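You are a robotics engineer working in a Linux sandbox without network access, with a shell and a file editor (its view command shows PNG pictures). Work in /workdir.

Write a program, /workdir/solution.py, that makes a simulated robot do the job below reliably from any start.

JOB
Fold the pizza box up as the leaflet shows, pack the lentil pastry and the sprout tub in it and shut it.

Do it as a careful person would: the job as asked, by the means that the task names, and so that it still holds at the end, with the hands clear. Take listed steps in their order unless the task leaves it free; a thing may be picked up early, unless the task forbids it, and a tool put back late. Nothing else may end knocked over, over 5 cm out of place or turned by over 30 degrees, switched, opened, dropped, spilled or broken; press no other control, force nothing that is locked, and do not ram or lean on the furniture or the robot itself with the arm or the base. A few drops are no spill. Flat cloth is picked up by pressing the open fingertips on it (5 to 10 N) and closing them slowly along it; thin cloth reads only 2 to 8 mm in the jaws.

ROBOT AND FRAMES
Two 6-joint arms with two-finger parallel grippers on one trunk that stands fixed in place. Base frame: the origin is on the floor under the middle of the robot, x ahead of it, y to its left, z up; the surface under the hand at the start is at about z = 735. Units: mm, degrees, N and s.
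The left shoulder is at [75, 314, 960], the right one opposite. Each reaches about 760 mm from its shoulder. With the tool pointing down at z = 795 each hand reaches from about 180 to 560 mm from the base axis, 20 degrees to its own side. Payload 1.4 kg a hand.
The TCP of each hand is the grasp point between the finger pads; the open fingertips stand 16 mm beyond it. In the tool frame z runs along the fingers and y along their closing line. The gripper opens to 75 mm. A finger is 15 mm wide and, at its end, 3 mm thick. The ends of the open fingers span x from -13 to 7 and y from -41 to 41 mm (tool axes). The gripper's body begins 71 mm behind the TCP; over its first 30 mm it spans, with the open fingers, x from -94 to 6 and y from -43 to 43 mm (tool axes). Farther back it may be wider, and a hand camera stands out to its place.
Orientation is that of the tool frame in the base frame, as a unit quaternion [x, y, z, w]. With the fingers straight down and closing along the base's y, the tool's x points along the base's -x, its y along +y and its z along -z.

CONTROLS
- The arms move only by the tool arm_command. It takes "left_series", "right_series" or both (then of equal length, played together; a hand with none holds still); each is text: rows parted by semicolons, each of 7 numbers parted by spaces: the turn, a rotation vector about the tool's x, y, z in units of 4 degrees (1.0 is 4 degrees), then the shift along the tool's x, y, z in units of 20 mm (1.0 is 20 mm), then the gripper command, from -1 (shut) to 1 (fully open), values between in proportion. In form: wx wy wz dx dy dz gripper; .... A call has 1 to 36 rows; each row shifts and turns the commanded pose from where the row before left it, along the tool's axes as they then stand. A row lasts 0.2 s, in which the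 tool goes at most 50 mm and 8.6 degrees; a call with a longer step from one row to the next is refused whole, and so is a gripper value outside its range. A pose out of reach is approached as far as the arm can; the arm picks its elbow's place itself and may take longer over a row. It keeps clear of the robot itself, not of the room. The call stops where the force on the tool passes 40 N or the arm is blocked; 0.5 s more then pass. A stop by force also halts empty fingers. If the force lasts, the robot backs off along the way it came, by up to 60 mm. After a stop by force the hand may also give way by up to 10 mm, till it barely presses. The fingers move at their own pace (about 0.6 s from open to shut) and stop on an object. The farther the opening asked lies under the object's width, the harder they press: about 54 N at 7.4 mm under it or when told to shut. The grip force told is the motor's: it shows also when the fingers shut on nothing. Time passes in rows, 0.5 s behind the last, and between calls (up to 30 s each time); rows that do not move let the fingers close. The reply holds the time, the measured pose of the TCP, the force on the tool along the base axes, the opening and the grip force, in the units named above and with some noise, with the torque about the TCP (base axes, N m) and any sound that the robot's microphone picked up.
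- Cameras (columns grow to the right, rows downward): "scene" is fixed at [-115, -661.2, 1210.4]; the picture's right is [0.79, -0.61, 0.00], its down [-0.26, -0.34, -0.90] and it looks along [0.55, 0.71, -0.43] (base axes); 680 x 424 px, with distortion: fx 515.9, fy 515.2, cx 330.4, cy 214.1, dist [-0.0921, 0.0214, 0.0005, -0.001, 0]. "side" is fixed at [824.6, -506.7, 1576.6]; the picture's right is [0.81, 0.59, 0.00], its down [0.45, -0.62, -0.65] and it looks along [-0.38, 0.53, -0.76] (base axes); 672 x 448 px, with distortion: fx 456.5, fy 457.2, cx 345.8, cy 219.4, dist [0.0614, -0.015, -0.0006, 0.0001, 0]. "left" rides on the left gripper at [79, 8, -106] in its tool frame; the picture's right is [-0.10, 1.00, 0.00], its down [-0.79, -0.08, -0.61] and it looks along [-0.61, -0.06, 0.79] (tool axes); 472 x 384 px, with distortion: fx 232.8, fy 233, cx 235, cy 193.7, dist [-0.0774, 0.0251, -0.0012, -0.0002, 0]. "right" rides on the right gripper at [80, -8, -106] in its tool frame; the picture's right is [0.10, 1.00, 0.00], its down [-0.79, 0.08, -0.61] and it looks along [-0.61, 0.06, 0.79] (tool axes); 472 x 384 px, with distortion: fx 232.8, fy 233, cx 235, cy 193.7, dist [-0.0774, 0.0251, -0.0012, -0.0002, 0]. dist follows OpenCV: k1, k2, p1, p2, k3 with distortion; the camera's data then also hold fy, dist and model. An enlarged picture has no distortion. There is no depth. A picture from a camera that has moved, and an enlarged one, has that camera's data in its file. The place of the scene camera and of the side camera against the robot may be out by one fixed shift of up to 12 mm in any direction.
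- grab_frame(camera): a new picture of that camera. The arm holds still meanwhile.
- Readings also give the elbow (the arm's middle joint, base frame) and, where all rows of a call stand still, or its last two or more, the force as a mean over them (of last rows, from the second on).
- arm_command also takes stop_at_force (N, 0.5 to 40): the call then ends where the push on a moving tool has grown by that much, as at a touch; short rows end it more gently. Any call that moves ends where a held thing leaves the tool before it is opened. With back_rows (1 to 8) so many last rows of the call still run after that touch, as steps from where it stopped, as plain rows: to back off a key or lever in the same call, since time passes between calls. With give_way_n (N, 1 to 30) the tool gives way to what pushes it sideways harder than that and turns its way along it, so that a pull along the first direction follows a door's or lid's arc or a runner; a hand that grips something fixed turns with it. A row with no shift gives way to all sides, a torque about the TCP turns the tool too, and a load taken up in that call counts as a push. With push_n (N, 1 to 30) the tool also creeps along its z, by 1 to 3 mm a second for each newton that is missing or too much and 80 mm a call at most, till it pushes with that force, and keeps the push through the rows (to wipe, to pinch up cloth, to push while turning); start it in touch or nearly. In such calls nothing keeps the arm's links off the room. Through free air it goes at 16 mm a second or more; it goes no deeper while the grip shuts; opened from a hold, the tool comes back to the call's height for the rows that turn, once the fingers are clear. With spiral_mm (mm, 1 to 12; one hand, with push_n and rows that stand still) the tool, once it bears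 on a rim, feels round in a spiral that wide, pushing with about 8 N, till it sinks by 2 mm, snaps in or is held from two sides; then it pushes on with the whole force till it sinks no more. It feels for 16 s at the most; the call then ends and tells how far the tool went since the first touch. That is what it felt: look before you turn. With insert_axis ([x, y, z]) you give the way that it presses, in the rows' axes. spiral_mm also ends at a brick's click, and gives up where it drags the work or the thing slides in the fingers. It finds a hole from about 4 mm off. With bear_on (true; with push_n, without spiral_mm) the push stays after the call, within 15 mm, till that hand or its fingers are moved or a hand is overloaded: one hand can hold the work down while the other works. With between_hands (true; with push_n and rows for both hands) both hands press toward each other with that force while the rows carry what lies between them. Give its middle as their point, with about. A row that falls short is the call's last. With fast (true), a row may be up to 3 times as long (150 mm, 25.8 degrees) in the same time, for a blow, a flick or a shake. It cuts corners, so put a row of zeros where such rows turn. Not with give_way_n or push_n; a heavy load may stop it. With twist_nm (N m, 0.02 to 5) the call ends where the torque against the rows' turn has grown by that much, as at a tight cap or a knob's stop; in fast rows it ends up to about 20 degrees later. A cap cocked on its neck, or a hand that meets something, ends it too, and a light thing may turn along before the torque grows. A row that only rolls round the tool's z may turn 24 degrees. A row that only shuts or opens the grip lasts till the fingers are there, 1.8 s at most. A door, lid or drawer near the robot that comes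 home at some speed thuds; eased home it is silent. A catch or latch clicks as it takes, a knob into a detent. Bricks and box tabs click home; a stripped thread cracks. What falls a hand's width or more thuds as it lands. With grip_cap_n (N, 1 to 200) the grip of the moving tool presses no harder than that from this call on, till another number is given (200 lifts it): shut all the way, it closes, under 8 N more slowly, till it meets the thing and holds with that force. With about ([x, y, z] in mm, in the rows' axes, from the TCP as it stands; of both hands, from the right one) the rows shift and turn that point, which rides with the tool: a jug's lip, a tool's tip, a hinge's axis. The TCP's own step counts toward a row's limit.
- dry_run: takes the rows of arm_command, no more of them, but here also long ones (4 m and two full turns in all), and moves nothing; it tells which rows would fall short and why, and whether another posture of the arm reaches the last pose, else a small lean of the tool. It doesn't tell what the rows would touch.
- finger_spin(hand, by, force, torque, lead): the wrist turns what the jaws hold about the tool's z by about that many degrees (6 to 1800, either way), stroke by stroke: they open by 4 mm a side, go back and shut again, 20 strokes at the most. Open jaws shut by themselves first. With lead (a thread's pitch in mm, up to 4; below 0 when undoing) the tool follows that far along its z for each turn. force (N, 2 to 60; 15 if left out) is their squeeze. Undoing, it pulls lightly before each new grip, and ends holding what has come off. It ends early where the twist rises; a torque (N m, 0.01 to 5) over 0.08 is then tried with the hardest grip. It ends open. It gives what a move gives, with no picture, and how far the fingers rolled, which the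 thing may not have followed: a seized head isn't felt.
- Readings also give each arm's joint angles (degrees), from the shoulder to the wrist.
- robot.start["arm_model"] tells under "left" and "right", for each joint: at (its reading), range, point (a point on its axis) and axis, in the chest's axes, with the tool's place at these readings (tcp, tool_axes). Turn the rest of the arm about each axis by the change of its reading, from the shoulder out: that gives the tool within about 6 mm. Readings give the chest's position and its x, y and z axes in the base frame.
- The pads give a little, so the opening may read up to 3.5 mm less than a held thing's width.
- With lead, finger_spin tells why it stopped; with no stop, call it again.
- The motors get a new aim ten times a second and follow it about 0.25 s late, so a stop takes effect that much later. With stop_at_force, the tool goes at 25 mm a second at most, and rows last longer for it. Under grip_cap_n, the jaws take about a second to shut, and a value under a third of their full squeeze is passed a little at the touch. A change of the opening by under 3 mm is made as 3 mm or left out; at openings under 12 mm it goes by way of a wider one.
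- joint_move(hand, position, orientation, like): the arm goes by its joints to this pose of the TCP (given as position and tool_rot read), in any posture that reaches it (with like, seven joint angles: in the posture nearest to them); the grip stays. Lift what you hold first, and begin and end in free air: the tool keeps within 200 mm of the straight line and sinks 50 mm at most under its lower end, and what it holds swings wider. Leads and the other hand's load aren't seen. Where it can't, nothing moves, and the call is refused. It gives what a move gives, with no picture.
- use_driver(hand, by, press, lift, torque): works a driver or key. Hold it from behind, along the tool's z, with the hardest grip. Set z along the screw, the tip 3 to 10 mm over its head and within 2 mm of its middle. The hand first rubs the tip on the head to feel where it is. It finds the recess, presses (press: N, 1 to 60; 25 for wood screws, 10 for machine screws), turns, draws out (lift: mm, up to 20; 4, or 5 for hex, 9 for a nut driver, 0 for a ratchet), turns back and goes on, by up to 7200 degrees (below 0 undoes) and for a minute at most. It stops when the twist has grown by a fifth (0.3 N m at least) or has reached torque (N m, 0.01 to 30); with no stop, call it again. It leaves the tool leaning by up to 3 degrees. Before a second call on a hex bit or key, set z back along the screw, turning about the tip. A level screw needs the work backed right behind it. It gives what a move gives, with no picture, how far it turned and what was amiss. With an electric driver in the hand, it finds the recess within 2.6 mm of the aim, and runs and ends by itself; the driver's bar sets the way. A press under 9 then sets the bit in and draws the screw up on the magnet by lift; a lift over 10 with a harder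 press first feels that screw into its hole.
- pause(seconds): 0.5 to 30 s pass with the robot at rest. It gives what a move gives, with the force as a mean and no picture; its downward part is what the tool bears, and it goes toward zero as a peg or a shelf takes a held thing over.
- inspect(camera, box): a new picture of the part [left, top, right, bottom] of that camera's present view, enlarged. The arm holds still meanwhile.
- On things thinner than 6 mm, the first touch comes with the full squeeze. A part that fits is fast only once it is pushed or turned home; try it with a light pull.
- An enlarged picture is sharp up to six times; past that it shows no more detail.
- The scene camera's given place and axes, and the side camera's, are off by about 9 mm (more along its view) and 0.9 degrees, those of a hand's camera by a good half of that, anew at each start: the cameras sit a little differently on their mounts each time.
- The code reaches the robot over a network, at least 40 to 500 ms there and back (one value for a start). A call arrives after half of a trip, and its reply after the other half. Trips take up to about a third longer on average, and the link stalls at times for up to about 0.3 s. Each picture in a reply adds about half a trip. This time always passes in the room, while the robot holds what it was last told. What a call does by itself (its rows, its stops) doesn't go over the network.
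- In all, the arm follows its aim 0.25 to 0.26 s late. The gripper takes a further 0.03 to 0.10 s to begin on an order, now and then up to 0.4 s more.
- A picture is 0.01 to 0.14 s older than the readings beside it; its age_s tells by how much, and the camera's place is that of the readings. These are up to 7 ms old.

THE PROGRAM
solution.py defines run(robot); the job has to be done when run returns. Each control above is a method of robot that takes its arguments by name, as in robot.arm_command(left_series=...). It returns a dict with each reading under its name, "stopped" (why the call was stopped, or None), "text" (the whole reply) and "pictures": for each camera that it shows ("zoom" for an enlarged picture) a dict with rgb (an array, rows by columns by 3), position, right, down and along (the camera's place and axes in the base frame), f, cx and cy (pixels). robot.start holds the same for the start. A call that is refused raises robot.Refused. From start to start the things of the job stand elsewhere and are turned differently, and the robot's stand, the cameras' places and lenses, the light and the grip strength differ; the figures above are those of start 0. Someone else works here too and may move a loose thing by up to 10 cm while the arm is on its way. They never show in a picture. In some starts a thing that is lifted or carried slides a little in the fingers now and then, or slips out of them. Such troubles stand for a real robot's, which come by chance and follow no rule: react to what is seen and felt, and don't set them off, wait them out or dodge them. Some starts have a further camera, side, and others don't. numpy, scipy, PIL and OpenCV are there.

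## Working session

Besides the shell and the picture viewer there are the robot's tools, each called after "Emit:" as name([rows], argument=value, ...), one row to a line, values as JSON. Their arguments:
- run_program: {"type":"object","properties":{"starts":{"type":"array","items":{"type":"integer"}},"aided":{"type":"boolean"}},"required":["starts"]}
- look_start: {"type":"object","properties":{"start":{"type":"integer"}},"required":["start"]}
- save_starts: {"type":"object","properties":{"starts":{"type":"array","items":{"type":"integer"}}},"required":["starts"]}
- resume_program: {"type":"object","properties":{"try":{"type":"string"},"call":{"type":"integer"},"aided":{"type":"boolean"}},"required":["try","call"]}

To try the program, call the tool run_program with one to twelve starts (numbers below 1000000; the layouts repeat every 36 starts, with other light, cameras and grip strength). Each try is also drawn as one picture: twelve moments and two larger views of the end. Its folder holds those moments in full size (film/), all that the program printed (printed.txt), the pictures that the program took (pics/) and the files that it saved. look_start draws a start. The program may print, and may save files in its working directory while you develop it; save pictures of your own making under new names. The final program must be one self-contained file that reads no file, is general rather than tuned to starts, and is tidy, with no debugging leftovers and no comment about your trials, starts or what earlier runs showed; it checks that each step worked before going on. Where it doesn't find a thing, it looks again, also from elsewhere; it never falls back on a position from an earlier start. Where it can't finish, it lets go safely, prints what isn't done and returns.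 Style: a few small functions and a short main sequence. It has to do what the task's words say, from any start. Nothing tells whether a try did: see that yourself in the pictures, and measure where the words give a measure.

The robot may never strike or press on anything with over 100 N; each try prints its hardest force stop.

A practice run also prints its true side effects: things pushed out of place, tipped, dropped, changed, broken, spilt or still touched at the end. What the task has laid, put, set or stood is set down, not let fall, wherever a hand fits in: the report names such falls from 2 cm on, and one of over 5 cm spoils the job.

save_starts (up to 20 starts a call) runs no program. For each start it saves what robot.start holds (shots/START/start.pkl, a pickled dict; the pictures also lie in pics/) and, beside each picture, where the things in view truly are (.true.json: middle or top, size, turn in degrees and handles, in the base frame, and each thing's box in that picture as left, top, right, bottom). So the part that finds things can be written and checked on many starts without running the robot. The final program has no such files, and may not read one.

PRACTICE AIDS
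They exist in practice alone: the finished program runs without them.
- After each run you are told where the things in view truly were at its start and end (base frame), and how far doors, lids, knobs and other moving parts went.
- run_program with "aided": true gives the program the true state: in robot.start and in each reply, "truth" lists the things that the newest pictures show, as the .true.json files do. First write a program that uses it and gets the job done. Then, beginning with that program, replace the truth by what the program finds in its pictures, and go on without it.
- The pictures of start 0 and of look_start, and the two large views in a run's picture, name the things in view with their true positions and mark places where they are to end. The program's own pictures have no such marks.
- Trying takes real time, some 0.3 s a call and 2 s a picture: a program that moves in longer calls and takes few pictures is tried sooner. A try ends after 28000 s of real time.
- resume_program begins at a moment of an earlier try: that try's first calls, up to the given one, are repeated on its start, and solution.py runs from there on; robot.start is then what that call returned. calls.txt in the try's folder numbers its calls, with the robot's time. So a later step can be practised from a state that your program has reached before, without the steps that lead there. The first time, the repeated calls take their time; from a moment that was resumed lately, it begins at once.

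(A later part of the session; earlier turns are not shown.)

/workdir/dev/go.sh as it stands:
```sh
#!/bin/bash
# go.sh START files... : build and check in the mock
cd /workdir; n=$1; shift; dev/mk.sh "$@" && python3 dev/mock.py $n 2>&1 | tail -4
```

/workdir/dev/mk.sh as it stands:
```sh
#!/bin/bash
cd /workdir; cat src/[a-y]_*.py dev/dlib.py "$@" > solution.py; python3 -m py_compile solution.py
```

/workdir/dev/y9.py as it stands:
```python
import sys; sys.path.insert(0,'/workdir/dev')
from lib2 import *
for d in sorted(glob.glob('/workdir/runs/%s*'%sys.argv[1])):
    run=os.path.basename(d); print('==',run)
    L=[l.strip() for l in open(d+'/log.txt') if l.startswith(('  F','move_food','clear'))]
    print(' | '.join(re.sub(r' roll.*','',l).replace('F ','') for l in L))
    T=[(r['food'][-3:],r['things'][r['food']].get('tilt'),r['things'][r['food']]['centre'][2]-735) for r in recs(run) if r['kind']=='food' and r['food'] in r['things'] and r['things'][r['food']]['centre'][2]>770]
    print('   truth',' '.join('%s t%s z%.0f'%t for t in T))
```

```bash
cd /workdir; python3 dev/y9.py 100 | cut -c1-700
```

```text
== 100_start20
38/32 q66 [3,-1,-3] | 38/38 q64 [-2,-1,0] | 38/32 q82 [-0,-1,0] | 38/24 q81 [-1,-1,0] | 38/28 q79 [-1,-0,0] | 38/30 q77 [-1,-1,-3] | 38/32 q81 [1,-1,0]
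   truth tub t0 z55 try t0 z57 try t0 z105 try t0 z107 try t0 z104 try t0 z105 try t0 z107 try t0 z107
== 100_start21
38/32 q71 [-2,2,-3] | 38/34 q67 [2,-2,-6] | 38/31 q71 [-5,0,-3] | 38/33 q81 [-1,1,3] | 38/34 q70 [-6,3,-6] | 38/30 q69 [0,-2,-6]
   truth try t0 z105 try t0 z105 try t0 z106 try t0 z104 try t1 z105 try t0 z103
== 100_start22
38/31 q68 [-0,0,0] | 38/35 q69 [-2,0,0] | 39/29 q70 [-3,-0,0] | 38/32 q76 [3,1,0] | 38/22 q71 [3,-0,3] | 38/33 q70 [2,-0,3] | 38/33 q74 [2,1,0]
   truth try t0 z54 tub t0 z57 try t0 z105 try t0 z105 try t0 z104 try t0 z104 try t0 z106 try t0 z105
== 100_start23
38/34 q65 [2,-1,-3] | 38/36 q67 [1,-1,0] | 38/29 q71 [1,-1,0] | 38/26 q67 [2,-1,3] | 38/33 q81 [2,-1,-3] | 38/27 q82 [-0,-1,0] | 40/17 q84 [0,1,0]
   truth tub t0 z57 try t0 z55 try t0 z105 try t0 z105 try t0 z105 try t0 z108 try t0 z108 try t0 z108
== 100_start24
38/31 q65 [4,0,0] | 38/28 q74 [5,-1,0] | 38/29 q79 [-2,-2,-6] | 37/27 q81 [-1,-4,-6] | 38/32 q78 [-3,-1,-3] | 37/28 q77 [1,-1,-3] | 37/37 q80 [-0,-1,-3]
   truth tub t0 z60 try t0 z58 try t0 z105 try t0 z104 try t0 z106 try t0 z104 try t0 z108 try t0 z104
== 100_start25
38/32 q68 [0,-1,0] | 38/29 q70 [5,-0,0] | 38/28 q78 [-1,0,-3] | 38/31 q68 [-5,0,-3] | 38/31 q46 [19,6,-18] | move_food: the lentil pastry is not where it was | 37/33 q70 [-6,0,0] | 38/32 q80 [-1,-0,-3]
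   truth try t1 z56 tub t0 z56 try t0 z104 try t0 z104 try t0 z106 try t35 z98 try t0 z106 try t0 z105
== 100_start26
38/29 q65 [-3,-1,0] | 38/33 q71 [3,1,0] | 38/35 q78 [-1,-1,-3] | 38/34 q79 [-1,-2,-3] | 38/35 q78 [-1,-1,-6] | 38/29 q80 [0,-3,-3] | 38/26 q79 [-1,-3,-3]
   truth tub t0 z59 try t0 z58 try t1 z105 try t0 z104 try t0 z106 try t0 z105 try t0 z107 try t0 z105
== 100_start27
38/31 q76 [3,0,0] | 38/33 q73 [2,1,0] | 38/20 q76 [7,-0,0] | 38/13 q85 [0,-0,0] | 36/40 q77 [-0,-2,-3] | 38/17 q79 [0,-2,-3]
   truth try t0 z104 try t0 z104 try t1 z107 try t0 z106 try t0 z104 try t0 z104
```

```bash
cd /workdir; cat src/[a-y]_*.py > dev/old/final_c14a.py; dev/go.sh 0
```

```text
mock ok 687 calls 1172 s {'let_go/l': 6, 'raise_lid/r': 1}
```

Emit:
run_program(starts=[3044,3081,3118,3155,3192,3229,3266,3303,3340,3377,3414,3451])

```text
start 3044: the program ran to its end; ended at 1266 s after 808 calls; force stops 0; side effects: none; picture: runs/101_start3044/film.png
truly, at the start (base frame, mm): pizza box middle [457.0, -226.0, 736.0], turned 178.0 degrees; lentil pastry middle [359.0, 34.0, 749.0], turned -112.0 degrees; pizza box inside top [457.0, -228.0, 738.0], turned 178.0 degrees; sprout tub middle [544.0, 46.0, 752.0], turned -75.0 degrees; pizza box right side middle [346.0, -222.0, 736.0], turned to 0.0 degrees (shut 90.0, open 0.0); pizza box right back ear middle [342.0, -337.0, 736.0], turned to 0.0 degrees (shut 90.0, open 0.0); pizza box right front ear middle [351.0, -104.0, 736.0], turned to -0.0 degrees (shut 90.0, open 0.0); pizza box back wall middle [453.0, -342.0, 736.0], turned to -0.0 degrees (shut 90.0, open 0.0); pizza box front wall middle [461.0, -110.0, 736.0], turned to -0.0 degrees (shut 90.0, open 0.0); pizza box inner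 wall middle [463.0, -56.0, 736.0], turned to 0.0 degrees (shut 90.0, open 0.0); pizza box wall top middle [462.0, -83.0, 736.0], turned to -0.0 degrees (shut 90.0, open 0.0); pizza box right lid wing middle [348.0, -451.0, 736.0], turned to 0.0 degrees (shut 90.0, open 0.0); pizza box left side middle [567.0, -230.0, 736.0], turned to 0.0 degrees (shut 90.0, open 0.0); pizza box lid middle [448.0, -452.0, 736.0], turned to 0.0 degrees (shut 90.0, open 0.0); pizza box left back ear middle [563.0, -345.0, 736.0], turned to 0.0 degrees (shut 90.0, open 0.0); pizza box left front ear middle [572.0, -113.0, 736.0], turned to -0.0 degrees (shut 90.0, open 0.0)
truly, at the end (base frame, mm): pizza box middle [375.0, -52.0, 736.0], turned -179.0 degrees; lentil pastry middle [338.0, -65.0, 752.0], turned -90.0 degrees; pizza box inside top [375.0, -54.0, 738.0], turned -179.0 degrees; sprout tub middle [411.0, -39.0, 755.0], turned -97.0 degrees; pizza box wall top middle [374.0, 37.0, 785.0], turned to 86.2 degrees (shut 90.0, open 0.0); pizza box front wall middle [374.0, 40.0, 761.0], turned to 89.4 degrees (shut 90.0, open 0.0); pizza box back wall middle [375.0, -145.0, 761.0], turned to 87.4 degrees (shut 90.0, open 0.0); pizza box inner wall middle [374.0, 33.0, 761.0], turned to 92.9 degrees (shut 90.0, open 0.0); pizza box lid flap middle [374.0, 28.0, 764.0], turned to 86.7 degrees (shut 90.0, open 0.0); pizza box right front ear middle [316.0, 36.0, 761.0], turned to 89.6 degrees (shut 90.0, open 0.0); pizza box right back ear middle [316.0, -141.0, 761.0], turned to 89.4 degrees (shut 90.0, open 0.0); pizza box left front ear middle [431.0, 37.0, 761.0], turned to 89.6 degrees (shut 90.0, open 0.0); pizza box left back ear middle [435.0, -140.0, 761.0], turned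 to 89.5 degrees (shut 90.0, open 0.0); pizza box lid middle [375.0, -59.0, 784.0], turned to 93.0 degrees (shut 90.0, open 0.0); pizza box right lid wing middle [293.0, -57.0, 765.0], turned to 91.2 degrees (shut 90.0, open 0.0); pizza box right side middle [288.0, -53.0, 761.0], turned to 89.3 degrees (shut 90.0, open 0.0)
truly, parts that move: pizza box right side turns from 90 (shut) to 0 (open) degrees: 0 at the start, 0 to 146.6 on the way, 89.3 at the end; pizza box right back ear turns from 90 (shut) to 0 (open) degrees: 0 at the start, -27.9 to 160.5 on the way, 89.4 at the end; pizza box right front ear turns from 90 (shut) to 0 (open) degrees: -0 at the start, -27.9 to 137.9 on the way, 89.6 at the end; pizza box back wall turns from 90 (shut) to 0 (open) degrees: -0 at the start, -3.6 to 90.5 on the way, 87.4 at the end; pizza box front wall turns from 90 (shut) to 0 (open) degrees: -0 at the start, -0.3 to 90.7 on the way, 89.4 at the end; pizza box inner wall turns from 90 (shut) to 0 (open) degrees: 0 at the start, -0.1 to 107.7 on the way, 92.9 at the end; pizza box wall top turns from 90 (shut) to 0 (open) degrees: -0 at the start, -0.3 to 98.2 on the way, 86.2 at the end; pizza box right lid wing turns from 90 (shut) to 0 (open) degrees: 0 at the start, 0 to 157.7 on the way, 91.2 at the end

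start 3081: the program ran to its end; ended at 1241 s after 689 calls; force stops 0; side effects: none; picture: runs/101_start3081/film.png
truly, at the start (base frame, mm): pizza box middle [474.0, -82.0, 736.0], turned 160.0 degrees; lentil pastry middle [417.0, 220.0, 749.0], turned -96.0 degrees; pizza box inside top [473.0, -84.0, 738.0], turned 160.0 degrees; sprout tub middle [547.0, 221.0, 752.0], turned -89.0 degrees; pizza box lid flap middle [362.0, -395.0, 736.0], turned to 0.0 degrees (shut 90.0, open 0.0); pizza box right lid wing middle [302.0, -265.0, 736.0], turned to 0.0 degrees (shut 90.0, open 0.0); pizza box lid middle [398.0, -296.0, 736.0], turned to 0.0 degrees (shut 90.0, open 0.0); pizza box left lid wing middle [492.0, -332.0, 736.0], turned to 0.0 degrees (shut 90.0, open 0.0); pizza box right back ear middle [331.0, -154.0, 736.0], turned to 0.0 degrees (shut 90.0, open 0.0); pizza box back wall middle [435.0, -192.0, 736.0], turned to -0.0 degrees (shut 90.0, open 0.0); pizza box left back ear middle [539.0, -228.0, 736.0], turned to 0.0 degrees (shut 90.0, open 0.0)
truly, at the end (base frame, mm): pizza box middle [397.0, -49.0, 736.0], turned -180.0 degrees; lentil pastry middle [358.0, -60.0, 752.0], turned -90.0 degrees; pizza box inside top [397.0, -50.0, 738.0], turned -180.0 degrees; sprout tub middle [433.0, -37.0, 755.0], turned -123.0 degrees; pizza box wall top middle [396.0, 40.0, 785.0], turned to 87.9 degrees (shut 90.0, open 0.0); pizza box front wall middle [396.0, 43.0, 761.0], turned to 89.4 degrees (shut 90.0, open 0.0); pizza box right front ear middle [339.0, 40.0, 761.0], turned to 89.6 degrees (shut 90.0, open 0.0); pizza box inner wall middle [396.0, 36.0, 761.0], turned to 91.2 degrees (shut 90.0, open 0.0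); pizza box lid flap middle [396.0, 32.0, 760.0], turned to 85.6 degrees (shut 90.0, open 0.0); pizza box back wall middle [397.0, -141.0, 761.0], turned to 87.5 degrees (shut 90.0, open 0.0); pizza box left front ear middle [454.0, 40.0, 761.0], turned to 89.6 degrees (shut 90.0, open 0.0); pizza box right back ear middle [337.0, -137.0, 761.0], turned to 89.5 degrees (shut 90.0, open 0.0); pizza box left back ear middle [457.0, -137.0, 761.0], turned to 89.4 degrees (shut 90.0, open 0.0); pizza box lid middle [397.0, -56.0, 782.0], turned to 94.1 degrees (shut 90.0, open 0.0); pizza box right side middle [310.0, -49.0, 761.0], turned to 89.5 degrees (shut 90.0, open 0.0); pizza box right lid wing middle [315.0, -53.0, 763.0], turned to 90.9 degrees (shut 90.0, open 0.0)
truly, parts that move: pizza box lid flap turns from 90 (shut) to 0 (open) degrees: 0 at the start, -17 to 113.9 on the way, 85.6 at the end; pizza box right lid wing turns from 90 (shut) to 0 (open) degrees: 0 at the start, 0 to 158.7 on the way, 90.9 at the end; pizza box lid turns from 90 (shut) to 0 (open) degrees: 0 at the start, -1.2 to 94.1 on the way, 94.1 at the end; pizza box left lid wing turns from 90 (shut) to 0 (open) degrees: 0 at the start, 0 to 157.8 on the way, 90.3 at the end; pizza box right back ear turns from 90 (shut) to 0 (open) degrees: 0 at the start, -22 to 160.9 on the way, 89.5 at the end; pizza box back wall turns from 90 (shut) to 0 (open) degrees: -0 at the start, -1.1 to 90.5 on the way, 87.5 at the end; pizza box left back ear turns from 90 (shut) to 0 (open) degrees: 0 at the start, -47.9 to 160.2 on the way, 89.4 at the end; pizza box right side turns from 90 (shut) to 0 (open) degrees: 0 at the start, 0 to 144.1 on the way, 89.5 at the end

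start 3118: the program ran to its end; ended at 1283 s after 764 calls; force stops 0; side effects: none; picture: runs/101_start3118/film.png
truly, at the start (base frame, mm): pizza box middle [409.0, -186.0, 736.0], turned 177.0 degrees; lentil pastry middle [306.0, 124.0, 749.0], turned -59.0 degrees; pizza box inside top [409.0, -188.0, 738.0], turned 177.0 degrees; sprout tub middle [458.0, 75.0, 752.0], turned -63.0 degrees; pizza box right lid wing middle [297.0, -410.0, 736.0], turned to 0.0 degrees (shut 90.0, open 0.0); pizza box inner wall middle [418.0, -17.0, 736.0], turned to 0.0 degrees (shut 90.0, open 0.0); pizza box wall top middle [417.0, -43.0, 736.0], turned to -0.0 degrees (shut 90.0, open 0.0); pizza box lid flap middle [392.0, -518.0, 736.0], turned to 0.0 degrees (shut 90.0, open 0.0); pizza box lid middle [398.0, -412.0, 736.0], turned to 0.0 degrees (shut 90.0, open 0.0); pizza box right front ear middle [305.0, -63.0, 736.0], turned to -0.0 degrees (shut 90.0, open 0.0); pizza box front wall middle [415.0, -71.0, 736.0], turned to -0.0 degrees (shut 90.0, open 0.0); pizza box right back ear middle [293.0, -296.0, 736.0], turned to 0.0 degrees (shut 90.0, open 0.0); pizza box left front ear middle [526.0, -75.0, 736.0], turned to -0.0 degrees (shut 90.0, open 0.0); pizza box back wall middle [403.0, -302.0, 736.0], turned to -0.0 degrees (shut 90.0, open 0.0); pizza box left lid wing middle [498.0, -421.0, 736.0], turned to 0.0 degrees (shut 90.0, open 0.0); pizza box right side middle [299.0, -181.0, 736.0], turned to 0.0 degrees (shut 90.0, open 0.0)
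truly, at the end (base frame, mm): pizza box middle [378.0, -57.0, 736.0], turned -180.0 degrees; lentil pastry middle [340.0, -65.0, 752.0], turned -87.0 degrees; pizza box inside top [378.0, -59.0, 738.0], turned -180.0 degrees; sprout tub middle [414.0, -42.0, 755.0], turned -79.0 degrees; pizza box wall top middle [378.0, 31.0, 785.0], turned to 85.6 degrees (shut 90.0, open 0.0); pizza box front wall middle [378.0, 35.0, 761.0], turned to 89.4 degrees (shut 90.0, open 0.0); pizza box inner wall middle [378.0, 27.0, 761.0], turned to 93.5 degrees (shut 90.0, open 0.0); pizza box right front ear middle [320.0, 31.0, 761.0], turned to 89.6 degrees (shut 90.0, open 0.0); pizza box lid flap middle [378.0, 23.0, 764.0], turned to 86.6 degrees (shut 90.0, open 0.0); pizza box back wall middle [379.0, -150.0, 761.0], turned to 87.4 degrees (shut 90.0, open 0.0); pizza box right back ear middle [319.0, -146.0, 761.0], turned to 89.4 degrees (shut 90.0, open 0.0); pizza box left front ear middle [435.0, 31.0, 761.0], turned to 89.6 degrees (shut 90.0, open 0.0); pizza box left back ear middle [438.0, -146.0, 761.0], turned to 89.4 degrees (shut 90.0, open 0.0); pizza box lid middle [378.0, -64.0, 784.0], turned to 93.0 degrees (shut 90.0, open 0.0); pizza box right lid wing middle [296.0, -62.0, 765.0], turned to 90.3 degrees (shut 90.0, open 0.0); pizza box right side middle [291.0, -58.0, 761.0], turned to 89.3 degrees (shut 90.0, open 0.0)
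truly, parts that move: pizza box right lid wing turns from 90 (shut) to 0 (open) degrees: 0 at the start, 0 to 159.2 on the way, 90.3 at the end; pizza box inner wall turns from 90 (shut) to 0 (open) degrees: 0 at the start, 0 to 110.1 on the way, 93.5 at the end; pizza box wall top turns from 90 (shut) to 0 (open) degrees: -0 at the start, -0 to 98.5 on the way, 85.6 at the end; pizza box lid flap turns from 90 (shut) to 0 (open) degrees: 0 at the start, -18.2 to 116.5 on the way, 86.6 at the end; pizza box lid turns from 90 (shut) to 0 (open) degrees: 0 at the start, -2.2 to 93 on the way, 93 at the end; pizza box right front ear turns from 90 (shut) to 0 (open) degrees: -0 at the start, -13.7 to 138.5 on the way, 89.6 at the end; pizza box front wall turns from 90 (shut) to 0 (open) degrees: -0 at the start, -1.9 to 90.8 on the way, 89.4 at the end; pizza box right back ear turns from 90 (shut) to 0 (open) degrees: 0 at the start, -13.7 to 160.8 on the way, 89.4 at the end

start 3155: the program ran to its end; ended at 1224 s after 787 calls; force stops 0; side effects: none; picture: runs/101_start3155/film.png
truly, at the start (base frame, mm): pizza box middle [477.0, -187.0, 736.0], turned -178.0 degrees; lentil pastry middle [409.0, 91.0, 749.0], turned -97.0 degrees; pizza box inside top [478.0, -189.0, 738.0], turned -178.0 degrees; sprout tub middle [557.0, 119.0, 752.0], turned -87.0 degrees; pizza box right side middle [367.0, -190.0, 736.0], turned to 0.0 degrees (shut 90.0, open 0.0); pizza box right back ear middle [370.0, -306.0, 736.0], turned to 0.0 degrees (shut 90.0, open 0.0); pizza box right front ear middle [364.0, -73.0, 736.0], turned to -0.0 degrees (shut 90.0, open 0.0); pizza box inner wall middle [473.0, -17.0, 736.0], turned to 0.0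 degrees (shut 90.0, open 0.0); pizza box wall top middle [474.0, -44.0, 736.0], turned to -0.0 degrees (shut 90.0, open 0.0); pizza box back wall middle [481.0, -303.0, 736.0], turned to -0.0 degrees (shut 90.0, open 0.0); pizza box front wall middle [474.0, -72.0, 736.0], turned to -0.0 degrees (shut 90.0, open 0.0); pizza box right lid wing middle [383.0, -419.0, 736.0], turned to 0.0 degrees (shut 90.0, open 0.0); pizza box lid middle [484.0, -414.0, 736.0], turned to 0.0 degrees (shut 90.0, open 0.0); pizza box left side middle [588.0, -184.0, 736.0], turned to 0.0 degrees (shut 90.0, open 0.0); pizza box left back ear middle [591.0, -300.0, 736.0], turned to 0.0 degrees (shut 90.0, open 0.0); pizza box left front ear middle [585.0, -67.0, 736.0], turned to -0.0 degrees (shut 90.0, open 0.0)
truly, at the end (base frame, mm): pizza box middle [384.0, -40.0, 736.0], turned -178.0 degrees; lentil pastry middle [348.0, -47.0, 752.0], turned -89.0 degrees; pizza box inside top [384.0, -42.0, 738.0], turned -178.0 degrees; sprout tub middle [422.0, -24.0, 755.0], turned -109.0 degrees; pizza box wall top middle [382.0, 48.0, 785.0], turned to 86.5 degrees (shut 90.0, open 0.0); pizza box front wall middle [382.0, 51.0, 761.0], turned to 89.4 degrees (shut 90.0, open 0.0); pizza box right front ear middle [325.0, 47.0, 761.0], turned to 89.6 degrees (shut 90.0, open 0.0); pizza box inner wall middle [382.0, 44.0, 761.0], turned to 92.6 degrees (shut 90.0, open 0.0); pizza box lid flap middle [382.0, 40.0, 763.0], turned to 86.4 degrees (shut 90.0, open 0.0); pizza box back wall middle [387.0, -133.0, 761.0], turned to 87.4 degrees (shut 90.0, open 0.0); pizza box right back ear middle [327.0, -130.0, 761.0], turned to 89.5 degrees (shut 90.0, open 0.0); pizza box left front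 ear middle [439.0, 50.0, 761.0], turned to 89.6 degrees (shut 90.0, open 0.0); pizza box left back ear middle [446.0, -127.0, 760.0], turned to 89.4 degrees (shut 90.0, open 0.0); pizza box lid middle [385.0, -47.0, 783.0], turned to 93.3 degrees (shut 90.0, open 0.0); pizza box right lid wing middle [303.0, -47.0, 765.0], turned to 90.7 degrees (shut 90.0, open 0.0); pizza box right side middle [298.0, -43.0, 761.0], turned to 89.3 degrees (shut 90.0, open 0.0)
truly, parts that move: pizza box right side turns from 90 (shut) to 0 (open) degrees: 0 at the start, 0 to 144.9 on the way, 89.3 at the end; pizza box right back ear turns from 90 (shut) to 0 (open) degrees: 0 at the start, -24.2 to 160.3 on the way, 89.5 at the end; pizza box right front ear turns from 90 (shut) to 0 (open) degrees: -0 at the start, -24.2 to 137.9 on the way, 89.6 at the end; pizza box inner wall turns from 90 (shut) to 0 (open) degrees: 0 at the start, 0 to 110.5 on the way, 92.6 at the end; pizza box wall top turns from 90 (shut) to 0 (open) degrees: -0 at the start, -0.3 to 98.1 on the way, 86.5 at the end; pizza box back wall turns from 90 (shut) to 0 (open) degrees: -0 at the start, -1.3 to 90.5 on the way, 87.4 at the end; pizza box front wall turns from 90 (shut) to 0 (open) degrees: -0 at the start, -1.2 to 90.8 on the way, 89.4 at the end; pizza box right lid wing turns from 90 (shut) to 0 (open) degrees: 0 at the start, 0 to 156.7 on the way, 90.7 at the end

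start 3192: the program ran to its end; ended at 1456 s after 888 calls; force stops 1, the hardest at 40 N; side effects: none; picture: runs/101_start3192/film.png
truly, at the start (base frame, mm): pizza box middle [463.0, -129.0, 736.0], turned 162.0 degrees; lentil pastry middle [360.0, 138.0, 749.0], turned -117.0 degrees; pizza box inside top [462.0, -130.0, 738.0], turned 162.0 degrees; sprout tub middle [531.0, 177.0, 752.0], turned -98.0 degrees; pizza box right side middle [358.0, -94.0, 736.0], turned to 0.0 degrees (shut 90.0, open 0.0); pizza box right back ear middle [322.0, -204.0, 736.0], turned to 0.0 degrees (shut 90.0, open 0.0); pizza box back wall middle [427.0, -239.0, 736.0], turned to -0.0 degrees (shut 90.0, open 0.0); pizza box right front ear middle [394.0, 17.0, 736.0], turned to -0.0 degrees (shut 90.0, open 0.0); pizza box right lid wing middle [295.0, -315.0, 736.0], turned to 0.0 degrees (shut 90.0, open 0.0); pizza box front wall middle [499.0, -19.0, 736.0], turned to -0.0 degrees (shut 90.0, open 0.0); pizza box lid middle [392.0, -344.0, 736.0], turned to 0.0 degrees (shut 90.0, open 0.0); pizza box left side middle [568.0, -163.0, 736.0], turned to 0.0 degrees (shut 90.0, open 0.0); pizza box left back ear middle [532.0, -273.0, 736.0], turned to 0.0 degrees (shut 90.0, open 0.0); pizza box wall top middle [507.0, 7.0, 736.0], turned to -0.0 degrees (shut 90.0, open 0.0); pizza box inner wall middle [516.0, 33.0, 736.0], turned to 0.0 degrees (shut 90.0, open 0.0); pizza box left lid wing middle [487.0, -378.0, 736.0], turned to 0.0 degrees (shut 90.0, open 0.0)
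truly, at the end (base frame, mm): pizza box middle [377.0, -49.0, 736.0], turned -180.0 degrees; lentil pastry middle [340.0, -54.0, 752.0], turned 88.0 degrees; pizza box inside top [377.0, -51.0, 738.0], turned -180.0 degrees; sprout tub middle [412.0, -35.0, 755.0], turned -127.0 degrees; pizza box wall top middle [377.0, 39.0, 785.0], turned to 86.8 degrees (shut 90.0, open 0.0); pizza box front wall middle [377.0, 43.0, 761.0], turned to 89.4 degrees (shut 90.0, open 0.0); pizza box back wall middle [378.0, -142.0, 761.0], turned to 87.4 degrees (shut 90.0, open 0.0); pizza box inner wall middle [377.0, 36.0, 761.0], turned to 92.3 degrees (shut 90.0, open 0.0); pizza box right front ear middle [319.0, 39.0, 761.0], turned to 89.6 degrees (shut 90.0, open 0.0); pizza box lid flap middle [377.0, 31.0, 763.0], turned to 86.3 degrees (shut 90.0, open 0.0); pizza box right back ear middle [318.0, -138.0, 761.0], turned to 89.5 degrees (shut 90.0, open 0.0); pizza box left front ear middle [434.0, 40.0, 760.0], turned to 89.6 degrees (shut 90.0, open 0.0); pizza box left back ear middle [437.0, -137.0, 760.0], turned to 89.4 degrees (shut 90.0, open 0.0); pizza box lid middle [378.0, -56.0, 783.0], turned to 93.4 degrees (shut 90.0, open 0.0); pizza box right lid wing middle [296.0, -54.0, 765.0], turned to 90.5 degrees (shut 90.0, open 0.0); pizza box right side middle [291.0, -50.0, 761.0], turned to 89.4 degrees (shut 90.0, open 0.0)
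truly, parts that move: pizza box right side turns from 90 (shut) to 0 (open) degrees: 0 at the start, 0 to 147.2 on the way, 89.4 at the end; pizza box right back ear turns from 90 (shut) to 0 (open) degrees: 0 at the start, -29.4 to 160.8 on the way, 89.5 at the end; pizza box back wall turns from 90 (shut) to 0 (open) degrees: -0 at the start, -1.8 to 90.5 on the way, 87.4 at the end; pizza box right front ear turns from 90 (shut) to 0 (open) degrees: -0 at the start, -29.4 to 138.2 on the way, 89.6 at the end; pizza box right lid wing turns from 90 (shut) to 0 (open) degrees: 0 at the start, 0 to 158.6 on the way, 90.5 at the end; pizza box front wall turns from 90 (shut) to 0 (open) degrees: -0 at the start, -1.2 to 90.9 on the way, 89.4 at the end; pizza box lid turns from 90 (shut) to 0 (open) degrees: 0 at the start, -1.2 to 93.4 on the way, 93.4 at the end; pizza box left side turns from 90 (shut) to 0 (open) degrees: 0 at the start, 0 to 154.7 on the way, 90.2 at the end

start 3229: the program ran to its end; ended at 1540 s after 811 calls; force stops 0; side effects: none; picture: runs/101_start3229/film.png
truly, at the start (base frame, mm): pizza box middle [452.0, -132.0, 736.0], turned -178.0 degrees; lentil pastry middle [371.0, 158.0, 749.0], turned -90.0 degrees; pizza box inside top [452.0, -133.0, 738.0], turned -178.0 degrees; sprout tub middle [511.0, 155.0, 752.0], turned -105.0 degrees; pizza box right side middle [341.0, -136.0, 736.0], turned to 0.0 degrees (shut 90.0, open 0.0); pizza box right back ear middle [346.0, -251.0, 736.0], turned to 0.0 degrees (shut 90.0, open 0.0); pizza box right front ear middle [336.0, -19.0, 736.0], turned to -0.0 degrees (shut 90.0, open 0.0); pizza box back wall middle [457.0, -247.0, 736.0], turned to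 -0.0 degrees (shut 90.0, open 0.0); pizza box front wall middle [447.0, -16.0, 736.0], turned to -0.0 degrees (shut 90.0, open 0.0); pizza box wall top middle [446.0, 12.0, 736.0], turned to -0.0 degrees (shut 90.0, open 0.0); pizza box inner wall middle [445.0, 38.0, 736.0], turned to 0.0 degrees (shut 90.0, open 0.0); pizza box right lid wing middle [361.0, -365.0, 736.0], turned to 0.0 degrees (shut 90.0, open 0.0); pizza box left side middle [562.0, -127.0, 736.0], turned to 0.0 degrees (shut 90.0, open 0.0); pizza box lid middle [461.0, -358.0, 736.0], turned to 0.0 degrees (shut 90.0, open 0.0); pizza box left back ear middle [567.0, -242.0, 736.0], turned to 0.0 degrees (shut 90.0, open 0.0); pizza box left front ear middle [557.0, -10.0, 736.0], turned to -0.0 degrees (shut 90.0, open 0.0)
truly, at the end (base frame, mm): pizza box middle [387.0, -58.0, 736.0], turned 180.0 degrees; lentil pastry middle [348.0, -65.0, 752.0], turned -92.0 degrees; pizza box inside top [387.0, -59.0, 738.0], turned 180.0 degrees; sprout tub middle [425.0, -44.0, 755.0], turned -132.0 degrees; pizza box wall top middle [387.0, 31.0, 785.0], turned to 86.6 degrees (shut 90.0, open 0.0); pizza box front wall middle [387.0, 34.0, 761.0], turned to 89.4 degrees (shut 90.0, open 0.0); pizza box inner wall middle [387.0, 27.0, 761.0], turned to 92.5 degrees (shut 90.0, open 0.0); pizza box right front ear middle [330.0, 31.0, 761.0], turned to 89.6 degrees (shut 90.0, open 0.0); pizza box lid flap middle [387.0, 23.0, 763.0], turned to 86.9 degrees (shut 90.0, open 0.0); pizza box back wall middle [387.0, -150.0, 761.0], turned to 87.8 degrees (shut 90.0, open 0.0); pizza box right back ear middle [327.0, -146.0, 761.0], turned to 90.0 degrees (shut 90.0, open 0.0); pizza box left front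 ear middle [445.0, 30.0, 761.0], turned to 89.6 degrees (shut 90.0, open 0.0); pizza box left back ear middle [446.0, -146.0, 761.0], turned to 90.0 degrees (shut 90.0, open 0.0); pizza box lid middle [387.0, -65.0, 783.0], turned to 92.9 degrees (shut 90.0, open 0.0); pizza box right lid wing middle [305.0, -61.0, 765.0], turned to 90.2 degrees (shut 90.0, open 0.0); pizza box right side middle [300.0, -58.0, 761.0], turned to 89.3 degrees (shut 90.0, open 0.0)
truly, parts that move: pizza box right side turns from 90 (shut) to 0 (open) degrees: 0 at the start, 0 to 139 on the way, 89.3 at the end; pizza box right back ear turns from 90 (shut) to 0 (open) degrees: 0 at the start, -9.2 to 160.9 on the way, 90 at the end; pizza box right front ear turns from 90 (shut) to 0 (open) degrees: -0 at the start, -9.3 to 137.6 on the way, 89.6 at the end; pizza box back wall turns from 90 (shut) to 0 (open) degrees: -0 at the start, -1.9 to 90.5 on the way, 87.8 at the end; pizza box front wall turns from 90 (shut) to 0 (open) degrees: -0 at the start, -2.8 to 90.8 on the way, 89.4 at the end; pizza box wall top turns from 90 (shut) to 0 (open) degrees: -0 at the start, -0.3 to 98 on the way, 86.6 at the end; pizza box inner wall turns from 90 (shut) to 0 (open) degrees: 0 at the start, 0 to 110.7 on the way, 92.5 at the end; pizza box right lid wing turns from 90 (shut) to 0 (open) degrees: 0 at the start, 0 to 159 on the way, 90.2 at the end

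start 3266: the program ran to its end; ended at 1210 s after 761 calls; force stops 0; side effects: none; picture: runs/101_start3266/film.png
truly, at the start (base frame, mm): pizza box middle [457.0, -186.0, 736.0], turned -174.0 degrees; lentil pastry middle [350.0, 91.0, 749.0], turned -101.0 degrees; pizza box inside top [457.0, -187.0, 738.0], turned -174.0 degrees; sprout tub middle [520.0, 124.0, 752.0], turned -91.0 degrees; pizza box right side middle [347.0, -197.0, 736.0], turned to 0.0 degrees (shut 90.0, open 0.0); pizza box right front ear middle [335.0, -80.0, 736.0], turned to -0.0 degrees (shut 90.0, open 0.0); pizza box front wall middle [445.0, -70.0, 736.0], turned to -0.0 degrees (shut 90.0, open 0.0); pizza box wall top middle [442.0, -43.0, 736.0], turned to -0.0 degrees (shut 90.0, open 0.0); pizza box inner wall middle [439.0, -16.0, 736.0], turned to 0.0 degrees (shut 90.0, open 0.0); pizza box right back ear middle [359.0, -312.0, 736.0], turned to 0.0 degrees (shut 90.0, open 0.0); pizza box back wall middle [469.0, -301.0, 736.0], turned to -0.0 degrees (shut 90.0, open 0.0); pizza box left side middle [567.0, -174.0, 736.0], turned to 0.0 degrees (shut 90.0, open 0.0); pizza box left front ear middle [554.0, -57.0, 736.0], turned to -0.0 degrees (shut 90.0, open 0.0); pizza box left back ear middle [579.0, -289.0, 736.0], turned to 0.0 degrees (shut 90.0, open 0.0); pizza box right lid wing middle [381.0, -424.0, 736.0], turned to 0.0 degrees (shut 90.0, open 0.0); pizza box lid middle [481.0, -411.0, 736.0], turned to 0.0 degrees (shut 90.0, open 0.0)
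truly, at the end (base frame, mm): pizza box middle [378.0, -60.0, 736.0], turned 180.0 degrees; lentil pastry middle [339.0, -70.0, 752.0], turned -90.0 degrees; pizza box inside top [378.0, -62.0, 738.0], turned 180.0 degrees; sprout tub middle [415.0, -47.0, 755.0], turned -117.0 degrees; pizza box wall top middle [378.0, 28.0, 785.0], turned to 87.8 degrees (shut 90.0, open 0.0); pizza box front wall middle [378.0, 31.0, 761.0], turned to 89.4 degrees (shut 90.0, open 0.0); pizza box back wall middle [378.0, -153.0, 761.0], turned to 87.5 degrees (shut 90.0, open 0.0); pizza box inner wall middle [378.0, 24.0, 761.0], turned to 91.3 degrees (shut 90.0, open 0.0); pizza box right back ear middle [318.0, -149.0, 761.0], turned to 89.5 degrees (shut 90.0, open 0.0); pizza box right front ear middle [321.0, 28.0, 761.0], turned to 89.6 degrees (shut 90.0, open 0.0); pizza box lid flap middle [378.0, 20.0, 761.0], turned to 85.9 degrees (shut 90.0, open 0.0); pizza box left front ear middle [436.0, 28.0, 761.0], turned to 89.6 degrees (shut 90.0, open 0.0); pizza box left back ear middle [438.0, -149.0, 761.0], turned to 89.4 degrees (shut 90.0, open 0.0); pizza box lid middle [378.0, -68.0, 783.0], turned to 93.8 degrees (shut 90.0, open 0.0); pizza box right lid wing middle [296.0, -65.0, 764.0], turned to 90.8 degrees (shut 90.0, open 0.0); pizza box right side middle [291.0, -60.0, 761.0], turned to 89.4 degrees (shut 90.0, open 0.0)
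truly, parts that move: pizza box right side turns from 90 (shut) to 0 (open) degrees: 0 at the start, 0 to 142.6 on the way, 89.4 at the end; pizza box right front ear turns from 90 (shut) to 0 (open) degrees: -0 at the start, -17.9 to 137.9 on the way, 89.6 at the end; pizza box front wall turns from 90 (shut) to 0 (open) degrees: -0 at the start, -0.6 to 90.7 on the way, 89.4 at the end; pizza box wall top turns from 90 (shut) to 0 (open) degrees: -0 at the start, -0.3 to 98.5 on the way, 87.8 at the end; pizza box inner wall turns from 90 (shut) to 0 (open) degrees: 0 at the start, 0 to 108.5 on the way, 91.3 at the end; pizza box right back ear turns from 90 (shut) to 0 (open) degrees: 0 at the start, -17.9 to 160.8 on the way, 89.5 at the end; pizza box back wall turns from 90 (shut) to 0 (open) degrees: -0 at the start, -3.9 to 90.5 on the way, 87.5 at the end; pizza box left side turns from 90 (shut) to 0 (open) degrees: 0 at the start, 0 to 152 on the way, 89.5 at the end

start 3303: the program ran to its end; ended at 1155 s after 733 calls; force stops 0; side effects: none; picture: runs/101_start3303/film.png
truly, at the start (base frame, mm): pizza box middle [489.0, -32.0, 736.0], turned -178.0 degrees; lentil pastry middle [365.0, 288.0, 749.0], turned -81.0 degrees; pizza box inside top [489.0, -33.0, 738.0], turned -178.0 degrees; sprout tub middle [501.0, 264.0, 752.0], turned -81.0 degrees; pizza box right lid wing middle [395.0, -264.0, 736.0], turned to 0.0 degrees (shut 90.0, open 0.0); pizza box lid flap middle [499.0, -364.0, 736.0], turned to 0.0 degrees (shut 90.0, open 0.0); pizza box inner wall middle [483.0, 138.0, 736.0], turned to 0.0 degrees (shut 90.0, open 0.0); pizza box right front ear middle [374.0, 82.0, 736.0], turned to -0.0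 degrees (shut 90.0, open 0.0); pizza box wall top middle [484.0, 111.0, 736.0], turned to -0.0 degrees (shut 90.0, open 0.0); pizza box lid middle [496.0, -258.0, 736.0], turned to 0.0 degrees (shut 90.0, open 0.0); pizza box front wall middle [485.0, 84.0, 736.0], turned to -0.0 degrees (shut 90.0, open 0.0); pizza box right back ear middle [382.0, -150.0, 736.0], turned to 0.0 degrees (shut 90.0, open 0.0); pizza box back wall middle [492.0, -147.0, 736.0], turned to -0.0 degrees (shut 90.0, open 0.0); pizza box left front ear middle [595.0, 89.0, 736.0], turned to -0.0 degrees (shut 90.0, open 0.0); pizza box left lid wing middle [596.0, -258.0, 736.0], turned to 0.0 degrees (shut 90.0, open 0.0); pizza box right side middle [378.0, -35.0, 736.0], turned to 0.0 degrees (shut 90.0, open 0.0)
truly, at the end (base frame, mm): pizza box middle [390.0, -46.0, 736.0], turned 179.0 degrees; lentil pastry middle [353.0, -51.0, 752.0], turned -90.0 degrees; pizza box inside top [390.0, -48.0, 738.0], turned 179.0 degrees; sprout tub middle [427.0, -33.0, 755.0], turned -121.0 degrees; pizza box wall top middle [391.0, 43.0, 785.0], turned to 85.3 degrees (shut 90.0, open 0.0); pizza box front wall middle [392.0, 46.0, 761.0], turned to 89.4 degrees (shut 90.0, open 0.0); pizza box right front ear middle [334.0, 43.0, 761.0], turned to 89.6 degrees (shut 90.0, open 0.0); pizza box inner wall middle [391.0, 39.0, 761.0], turned to 93.8 degrees (shut 90.0, open 0.0); pizza box lid flap middle [391.0, 34.0, 763.0], turned to 86.5 degrees (shut 90.0, open 0.0); pizza box back wall middle [389.0, -139.0, 761.0], turned to 87.5 degrees (shut 90.0, open 0.0); pizza box left front ear middle [449.0, 42.0, 761.0], turned to 89.6 degrees (shut 90.0, open 0.0); pizza box right back ear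 middle [330.0, -134.0, 761.0], turned to 89.7 degrees (shut 90.0, open 0.0); pizza box left back ear middle [449.0, -135.0, 761.0], turned to 89.7 degrees (shut 90.0, open 0.0); pizza box lid middle [390.0, -53.0, 783.0], turned to 93.2 degrees (shut 90.0, open 0.0); pizza box right lid wing middle [309.0, -49.0, 765.0], turned to 90.6 degrees (shut 90.0, open 0.0); pizza box right side middle [304.0, -45.0, 761.0], turned to 89.3 degrees (shut 90.0, open 0.0)
truly, parts that move: pizza box right lid wing turns from 90 (shut) to 0 (open) degrees: 0 at the start, 0 to 156.9 on the way, 90.6 at the end; pizza box lid flap turns from 90 (shut) to 0 (open) degrees: 0 at the start, -18.2 to 114.3 on the way, 86.5 at the end; pizza box inner wall turns from 90 (shut) to 0 (open) degrees: 0 at the start, 0 to 109.7 on the way, 93.8 at the end; pizza box right front ear turns from 90 (shut) to 0 (open) degrees: -0 at the start, -17 to 137.5 on the way, 89.6 at the end; pizza box wall top turns from 90 (shut) to 0 (open) degrees: -0 at the start, -0 to 97.1 on the way, 85.3 at the end; pizza box lid turns from 90 (shut) to 0 (open) degrees: 0 at the start, -1.1 to 93.2 on the way, 93.2 at the end; pizza box front wall turns from 90 (shut) to 0 (open) degrees: -0 at the start, -2.5 to 90.4 on the way, 89.4 at the end; pizza box right back ear turns from 90 (shut) to 0 (open) degrees: 0 at the start, -17 to 160.4 on the way, 89.7 at the end

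start 3340: the program ran to its end; ended at 885 s after 542 calls; force stops 2, the hardest at 57 N; side effects: none; picture: runs/101_start3340/film.png
truly, at the start (base frame, mm): pizza box middle [421.0, -84.0, 736.0], turned -173.0 degrees; lentil pastry middle [318.0, 221.0, 749.0], turned -79.0 degrees; pizza box inside top [421.0, -86.0, 738.0], turned -173.0 degrees; sprout tub middle [486.0, 199.0, 752.0], turned -120.0 degrees; pizza box right side middle [311.0, -97.0, 736.0], turned to 0.0 degrees (shut 90.0, open 0.0); pizza box right front ear middle [297.0, 19.0, 736.0], turned to -0.0 degrees (shut 90.0, open 0.0); pizza box inner wall middle [401.0, 85.0, 736.0], turned to 0.0 degrees (shut 90.0, open 0.0); pizza box wall top middle [404.0, 58.0, 736.0], turned to -0.0 degrees (shut 90.0, open 0.0); pizza box right back ear middle [324.0, -212.0, 736.0], turned to 0.0 degrees (shut 90.0, open 0.0); pizza box front wall middle [407.0, 31.0, 736.0], turned to -0.0 degrees (shut 90.0, open 0.0); pizza box back wall middle [434.0, -199.0, 736.0], turned to -0.0 degrees (shut 90.0, open 0.0); pizza box left front ear middle [517.0, 45.0, 736.0], turned to -0.0 degrees (shut 90.0, open 0.0); pizza box left side middle [530.0, -72.0, 736.0], turned to 0.0 degrees (shut 90.0, open 0.0); pizza box right lid wing middle [347.0, -324.0, 736.0], turned to 0.0 degrees (shut 90.0, open 0.0); pizza box left back ear middle [544.0, -186.0, 736.0], turned to 0.0 degrees (shut 90.0, open 0.0); pizza box lid middle [447.0, -309.0, 736.0], turned to 0.0 degrees (shut 90.0, open 0.0)
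truly, at the end (base frame, mm): pizza box middle [374.0, -48.0, 737.0], turned -180.0 degrees; lentil pastry middle [318.0, 221.0, 749.0], turned -79.0 degrees; pizza box inside top [374.0, -50.0, 738.0], turned -180.0 degrees; sprout tub middle [505.0, 241.0, 752.0], turned -92.0 degrees; pizza box lid middle [375.0, -275.0, 736.0], turned to 0.0 degrees (shut 90.0, open 0.0); pizza box lid flap middle [375.0, -381.0, 737.0], turned to 0.6 degrees (shut 90.0, open 0.0); pizza box right lid wing middle [274.0, -278.0, 737.0], turned to 0.6 degrees (shut 90.0, open 0.0); pizza box inner wall middle [374.0, 122.0, 737.0], turned to 0.1 degrees (shut 90.0, open 0.0); pizza box left lid wing middle [475.0, -278.0, 737.0], turned to 0.4 degrees (shut 90.0, open 0.0); pizza box wall top middle [374.0, 95.0, 737.0], turned to -0.1 degrees (shut 90.0, open 0.0); pizza box right back ear middle [269.0, -158.0, 758.0], turned to -36.6 degrees (shut 90.0, open 0.0); pizza box right front ear middle [267.0, 63.0, 758.0], turned to -35.9 degrees (shut 90.0, open 0.0); pizza box back wall middle [374.0, -164.0, 737.0], turned to -0.0 degrees (shut 90.0, open 0.0); pizza box left back ear middle [471.0, -162.0, 760.0], turned to -18.3 degrees (shut 90.0, open 0.0); pizza box front wall middle [374.0, 67.0, 737.0], turned to -0.0 degrees (shut 90.0, open 0.0); pizza box left front ear middle [471.0, 68.0, 760.0], turned to -18.4 degrees (shut 90.0, open 0.0)
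truly, parts that move: pizza box right side turns from 90 (shut) to 0 (open) degrees: 0 at the start, 0 to 161.4 on the way, 82.4 at the end; pizza box right front ear turns from 90 (shut) to 0 (open) degrees: -0 at the start, -76.5 to 0.1 on the way, -35.9 at the end; pizza box inner wall turns from 90 (shut) to 0 (open) degrees: 0 at the start, 0 to 0.1 on the way, 0.1 at the end; pizza box wall top turns from 90 (shut) to 0 (open) degrees: -0 at the start, -0.1 to 1.1 on the way, -0.1 at the end; pizza box right back ear turns from 90 (shut) to 0 (open) degrees: 0 at the start, -76.8 to 0.1 on the way, -36.6 at the end; pizza box front wall turns from 90 (shut) to 0 (open) degrees: -0 at the start, -0.1 to 0.9 on the way, -0 at the end; pizza box back wall turns from 90 (shut) to 0 (open) degrees: -0 at the start, -0.1 to 0.7 on the way, -0 at the end; pizza box left front ear turns from 90 (shut) to 0 (open) degrees: -0 at the start, -42.4 to 0.4 on the way, -18.4 at the end

start 3377: the program ran to its end; ended at 1571 s after 822 calls; force stops 2, the hardest at 48 N; side effects: none; picture: runs/101_start3377/film.png
truly, at the start (base frame, mm): pizza box middle [430.0, -190.0, 736.0], turned -178.0 degrees; lentil pastry middle [318.0, 91.0, 749.0], turned -117.0 degrees; pizza box inside top [430.0, -192.0, 738.0], turned -178.0 degrees; sprout tub middle [461.0, 95.0, 752.0], turned -81.0 degrees; pizza box right back ear middle [323.0, -309.0, 736.0], turned to 0.0 degrees (shut 90.0, open 0.0); pizza box right side middle [319.0, -194.0, 736.0], turned to 0.0 degrees (shut 90.0, open 0.0); pizza box back wall middle [434.0, -306.0, 736.0], turned to -0.0 degrees (shut 90.0, open 0.0); pizza box right lid wing middle [337.0, -423.0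, 736.0], turned to 0.0 degrees (shut 90.0, open 0.0); pizza box lid middle [438.0, -416.0, 736.0], turned to 0.0 degrees (shut 90.0, open 0.0); pizza box left back ear middle [544.0, -301.0, 736.0], turned to 0.0 degrees (shut 90.0, open 0.0); pizza box right front ear middle [315.0, -77.0, 736.0], turned to -0.0 degrees (shut 90.0, open 0.0); pizza box left side middle [540.0, -186.0, 736.0], turned to 0.0 degrees (shut 90.0, open 0.0); pizza box front wall middle [425.0, -74.0, 736.0], turned to -0.0 degrees (shut 90.0, open 0.0); pizza box wall top middle [424.0, -47.0, 736.0], turned to -0.0 degrees (shut 90.0, open 0.0); pizza box left lid wing middle [539.0, -415.0, 736.0], turned to 0.0 degrees (shut 90.0, open 0.0); pizza box inner wall middle [423.0, -20.0, 736.0], turned to 0.0 degrees (shut 90.0, open 0.0)
truly, at the end (base frame, mm): pizza box middle [377.0, -58.0, 736.0], turned 179.0 degrees; lentil pastry middle [340.0, -61.0, 752.0], turned -91.0 degrees; pizza box inside top [377.0, -60.0, 738.0], turned 179.0 degrees; sprout tub middle [414.0, -44.0, 755.0], turned -114.0 degrees; pizza box wall top middle [378.0, 30.0, 785.0], turned to 86.0 degrees (shut 90.0, open 0.0); pizza box front wall middle [378.0, 34.0, 761.0], turned to 89.4 degrees (shut 90.0, open 0.0); pizza box inner wall middle [378.0, 26.0, 761.0], turned to 93.1 degrees (shut 90.0, open 0.0); pizza box right front ear middle [320.0, 31.0, 761.0], turned to 89.6 degrees (shut 90.0, open 0.0); pizza box lid flap middle [378.0, 22.0, 762.0], turned to 86.2 degrees (shut 90.0, open 0.0); pizza box back wall middle [375.0, -151.0, 761.0], turned to 87.4 degrees (shut 90.0, open 0.0); pizza box right back ear middle [316.0, -146.0, 761.0], turned to 89.6 degrees (shut 90.0, open 0.0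); pizza box left front ear middle [435.0, 29.0, 760.0], turned to 89.6 degrees (shut 90.0, open 0.0); pizza box left back ear middle [435.0, -148.0, 760.0], turned to 89.4 degrees (shut 90.0, open 0.0); pizza box lid middle [377.0, -65.0, 783.0], turned to 93.5 degrees (shut 90.0, open 0.0); pizza box right lid wing middle [295.0, -61.0, 764.0], turned to 90.5 degrees (shut 90.0, open 0.0); pizza box right side middle [290.0, -57.0, 761.0], turned to 89.4 degrees (shut 90.0, open 0.0)
truly, parts that move: pizza box right back ear turns from 90 (shut) to 0 (open) degrees: 0 at the start, -21.5 to 161.1 on the way, 89.6 at the end; pizza box right side turns from 90 (shut) to 0 (open) degrees: 0 at the start, 0 to 143.9 on the way, 89.4 at the end; pizza box back wall turns from 90 (shut) to 0 (open) degrees: -0 at the start, -1.7 to 90.5 on the way, 87.4 at the end; pizza box right lid wing turns from 90 (shut) to 0 (open) degrees: 0 at the start, 0 to 158.9 on the way, 90.5 at the end; pizza box lid turns from 90 (shut) to 0 (open) degrees: 0 at the start, -2 to 93.5 on the way, 93.5 at the end; pizza box left back ear turns from 90 (shut) to 0 (open) degrees: 0 at the start, -52.7 to 157.3 on the way, 89.4 at the end; pizza box right front ear turns from 90 (shut) to 0 (open) degrees: -0 at the start, -21.6 to 137.7 on the way, 89.6 at the end; pizza box left side turns from 90 (shut) to 0 (open) degrees: 0 at the start, 0 to 153 on the way, 90.1 at the end

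start 3414: the program ran to its end; ended at 1246 s after 736 calls; force stops 2, the hardest at 40 N; side effects: none; picture: runs/101_start3414/film.png
truly, at the start (base frame, mm): pizza box middle [457.0, -28.0, 736.0], turned 178.0 degrees; lentil pastry middle [409.0, 275.0, 749.0], turned -108.0 degrees; pizza box inside top [456.0, -30.0, 738.0], turned 178.0 degrees; sprout tub middle [533.0, 253.0, 752.0], turned -76.0 degrees; pizza box right back ear middle [341.0, -139.0, 736.0], turned to 0.0 degrees (shut 90.0, open 0.0); pizza box right side middle [346.0, -23.0, 736.0], turned to 0.0 degrees (shut 90.0, open 0.0); pizza box inner wall middle [464.0, 142.0, 736.0], turned to 0.0 degrees (shut 90.0, open 0.0); pizza box right front ear middle [351.0, 94.0, 736.0], turned to -0.0 degrees (shut 90.0, open 0.0); pizza box back wall middle [452.0, -144.0, 736.0], turned to -0.0 degrees (shut 90.0, open 0.0); pizza box wall top middle [462.0, 115.0, 736.0], turned to -0.0 degrees (shut 90.0, open 0.0); pizza box right lid wing middle [346.0, -253.0, 736.0], turned to 0.0 degrees (shut 90.0, open 0.0); pizza box front wall middle [461.0, 88.0, 736.0], turned to -0.0 degrees (shut 90.0, open 0.0); pizza box lid middle [447.0, -254.0, 736.0], turned to 0.0 degrees (shut 90.0, open 0.0); pizza box left front ear middle [572.0, 85.0, 736.0], turned to -0.0 degrees (shut 90.0, open 0.0); pizza box left back ear middle [562.0, -148.0, 736.0], turned to 0.0 degrees (shut 90.0, open 0.0); pizza box left side middle [567.0, -33.0, 736.0], turned to 0.0 degrees (shut 90.0, open 0.0)
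truly, at the end (base frame, mm): pizza box middle [388.0, -47.0, 736.0], turned 180.0 degrees; lentil pastry middle [352.0, -47.0, 752.0], turned 90.0 degrees; pizza box inside top [388.0, -49.0, 738.0], turned 180.0 degrees; sprout tub middle [425.0, -31.0, 755.0], turned -114.0 degrees; pizza box wall top middle [388.0, 41.0, 785.0], turned to 87.0 degrees (shut 90.0, open 0.0); pizza box front wall middle [388.0, 45.0, 761.0], turned to 89.4 degrees (shut 90.0, open 0.0); pizza box inner wall middle [388.0, 38.0, 761.0], turned to 92.1 degrees (shut 90.0, open 0.0); pizza box right front ear middle [331.0, 41.0, 761.0], turned to 89.6 degrees (shut 90.0, open 0.0); pizza box lid flap middle [388.0, 33.0, 760.0], turned to 85.7 degrees (shut 90.0, open 0.0); pizza box left front ear middle [445.0, 41.0, 761.0], turned to 89.6 degrees (shut 90.0, open 0.0); pizza box back wall middle [387.0, -140.0, 761.0], turned to 87.5 degrees (shut 90.0, open 0.0); pizza box right back ear middle [328.0, -135.0, 761.0], turned to 89.4 degrees (shut 90.0, open 0.0); pizza box left back ear middle [447.0, -136.0, 761.0], turned to 89.5 degrees (shut 90.0, open 0.0); pizza box lid middle [388.0, -54.0, 782.0], turned to 94.0 degrees (shut 90.0, open 0.0); pizza box right side middle [301.0, -47.0, 761.0], turned to 89.9 degrees (shut 90.0, open 0.0); pizza box right lid wing middle [306.0, -51.0, 763.0], turned to 90.0 degrees (shut 90.0, open 0.0)
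truly, parts that move: pizza box right back ear turns from 90 (shut) to 0 (open) degrees: 0 at the start, -49.7 to 160.8 on the way, 89.4 at the end; pizza box right side turns from 90 (shut) to 0 (open) degrees: 0 at the start, 0 to 152.1 on the way, 89.9 at the end; pizza box inner wall turns from 90 (shut) to 0 (open) degrees: 0 at the start, -0.1 to 109.5 on the way, 92.1 at the end; pizza box right front ear turns from 90 (shut) to 0 (open) degrees: -0 at the start, -49.7 to 137.1 on the way, 89.6 at the end; pizza box back wall turns from 90 (shut) to 0 (open) degrees: -0 at the start, -2 to 90.5 on the way, 87.5 at the end; pizza box wall top turns from 90 (shut) to 0 (open) degrees: -0 at the start, -0.3 to 98.3 on the way, 87 at the end; pizza box right lid wing turns from 90 (shut) to 0 (open) degrees: 0 at the start, 0 to 158.1 on the way, 90 at the end; pizza box front wall turns from 90 (shut) to 0 (open) degrees: -0 at the start, -1.1 to 90.4 on the way, 89.4 at the end

start 3451: the program ran to its end; ended at 1382 s after 890 calls; force stops 0; side effects: none; picture: runs/101_start3451/film.png
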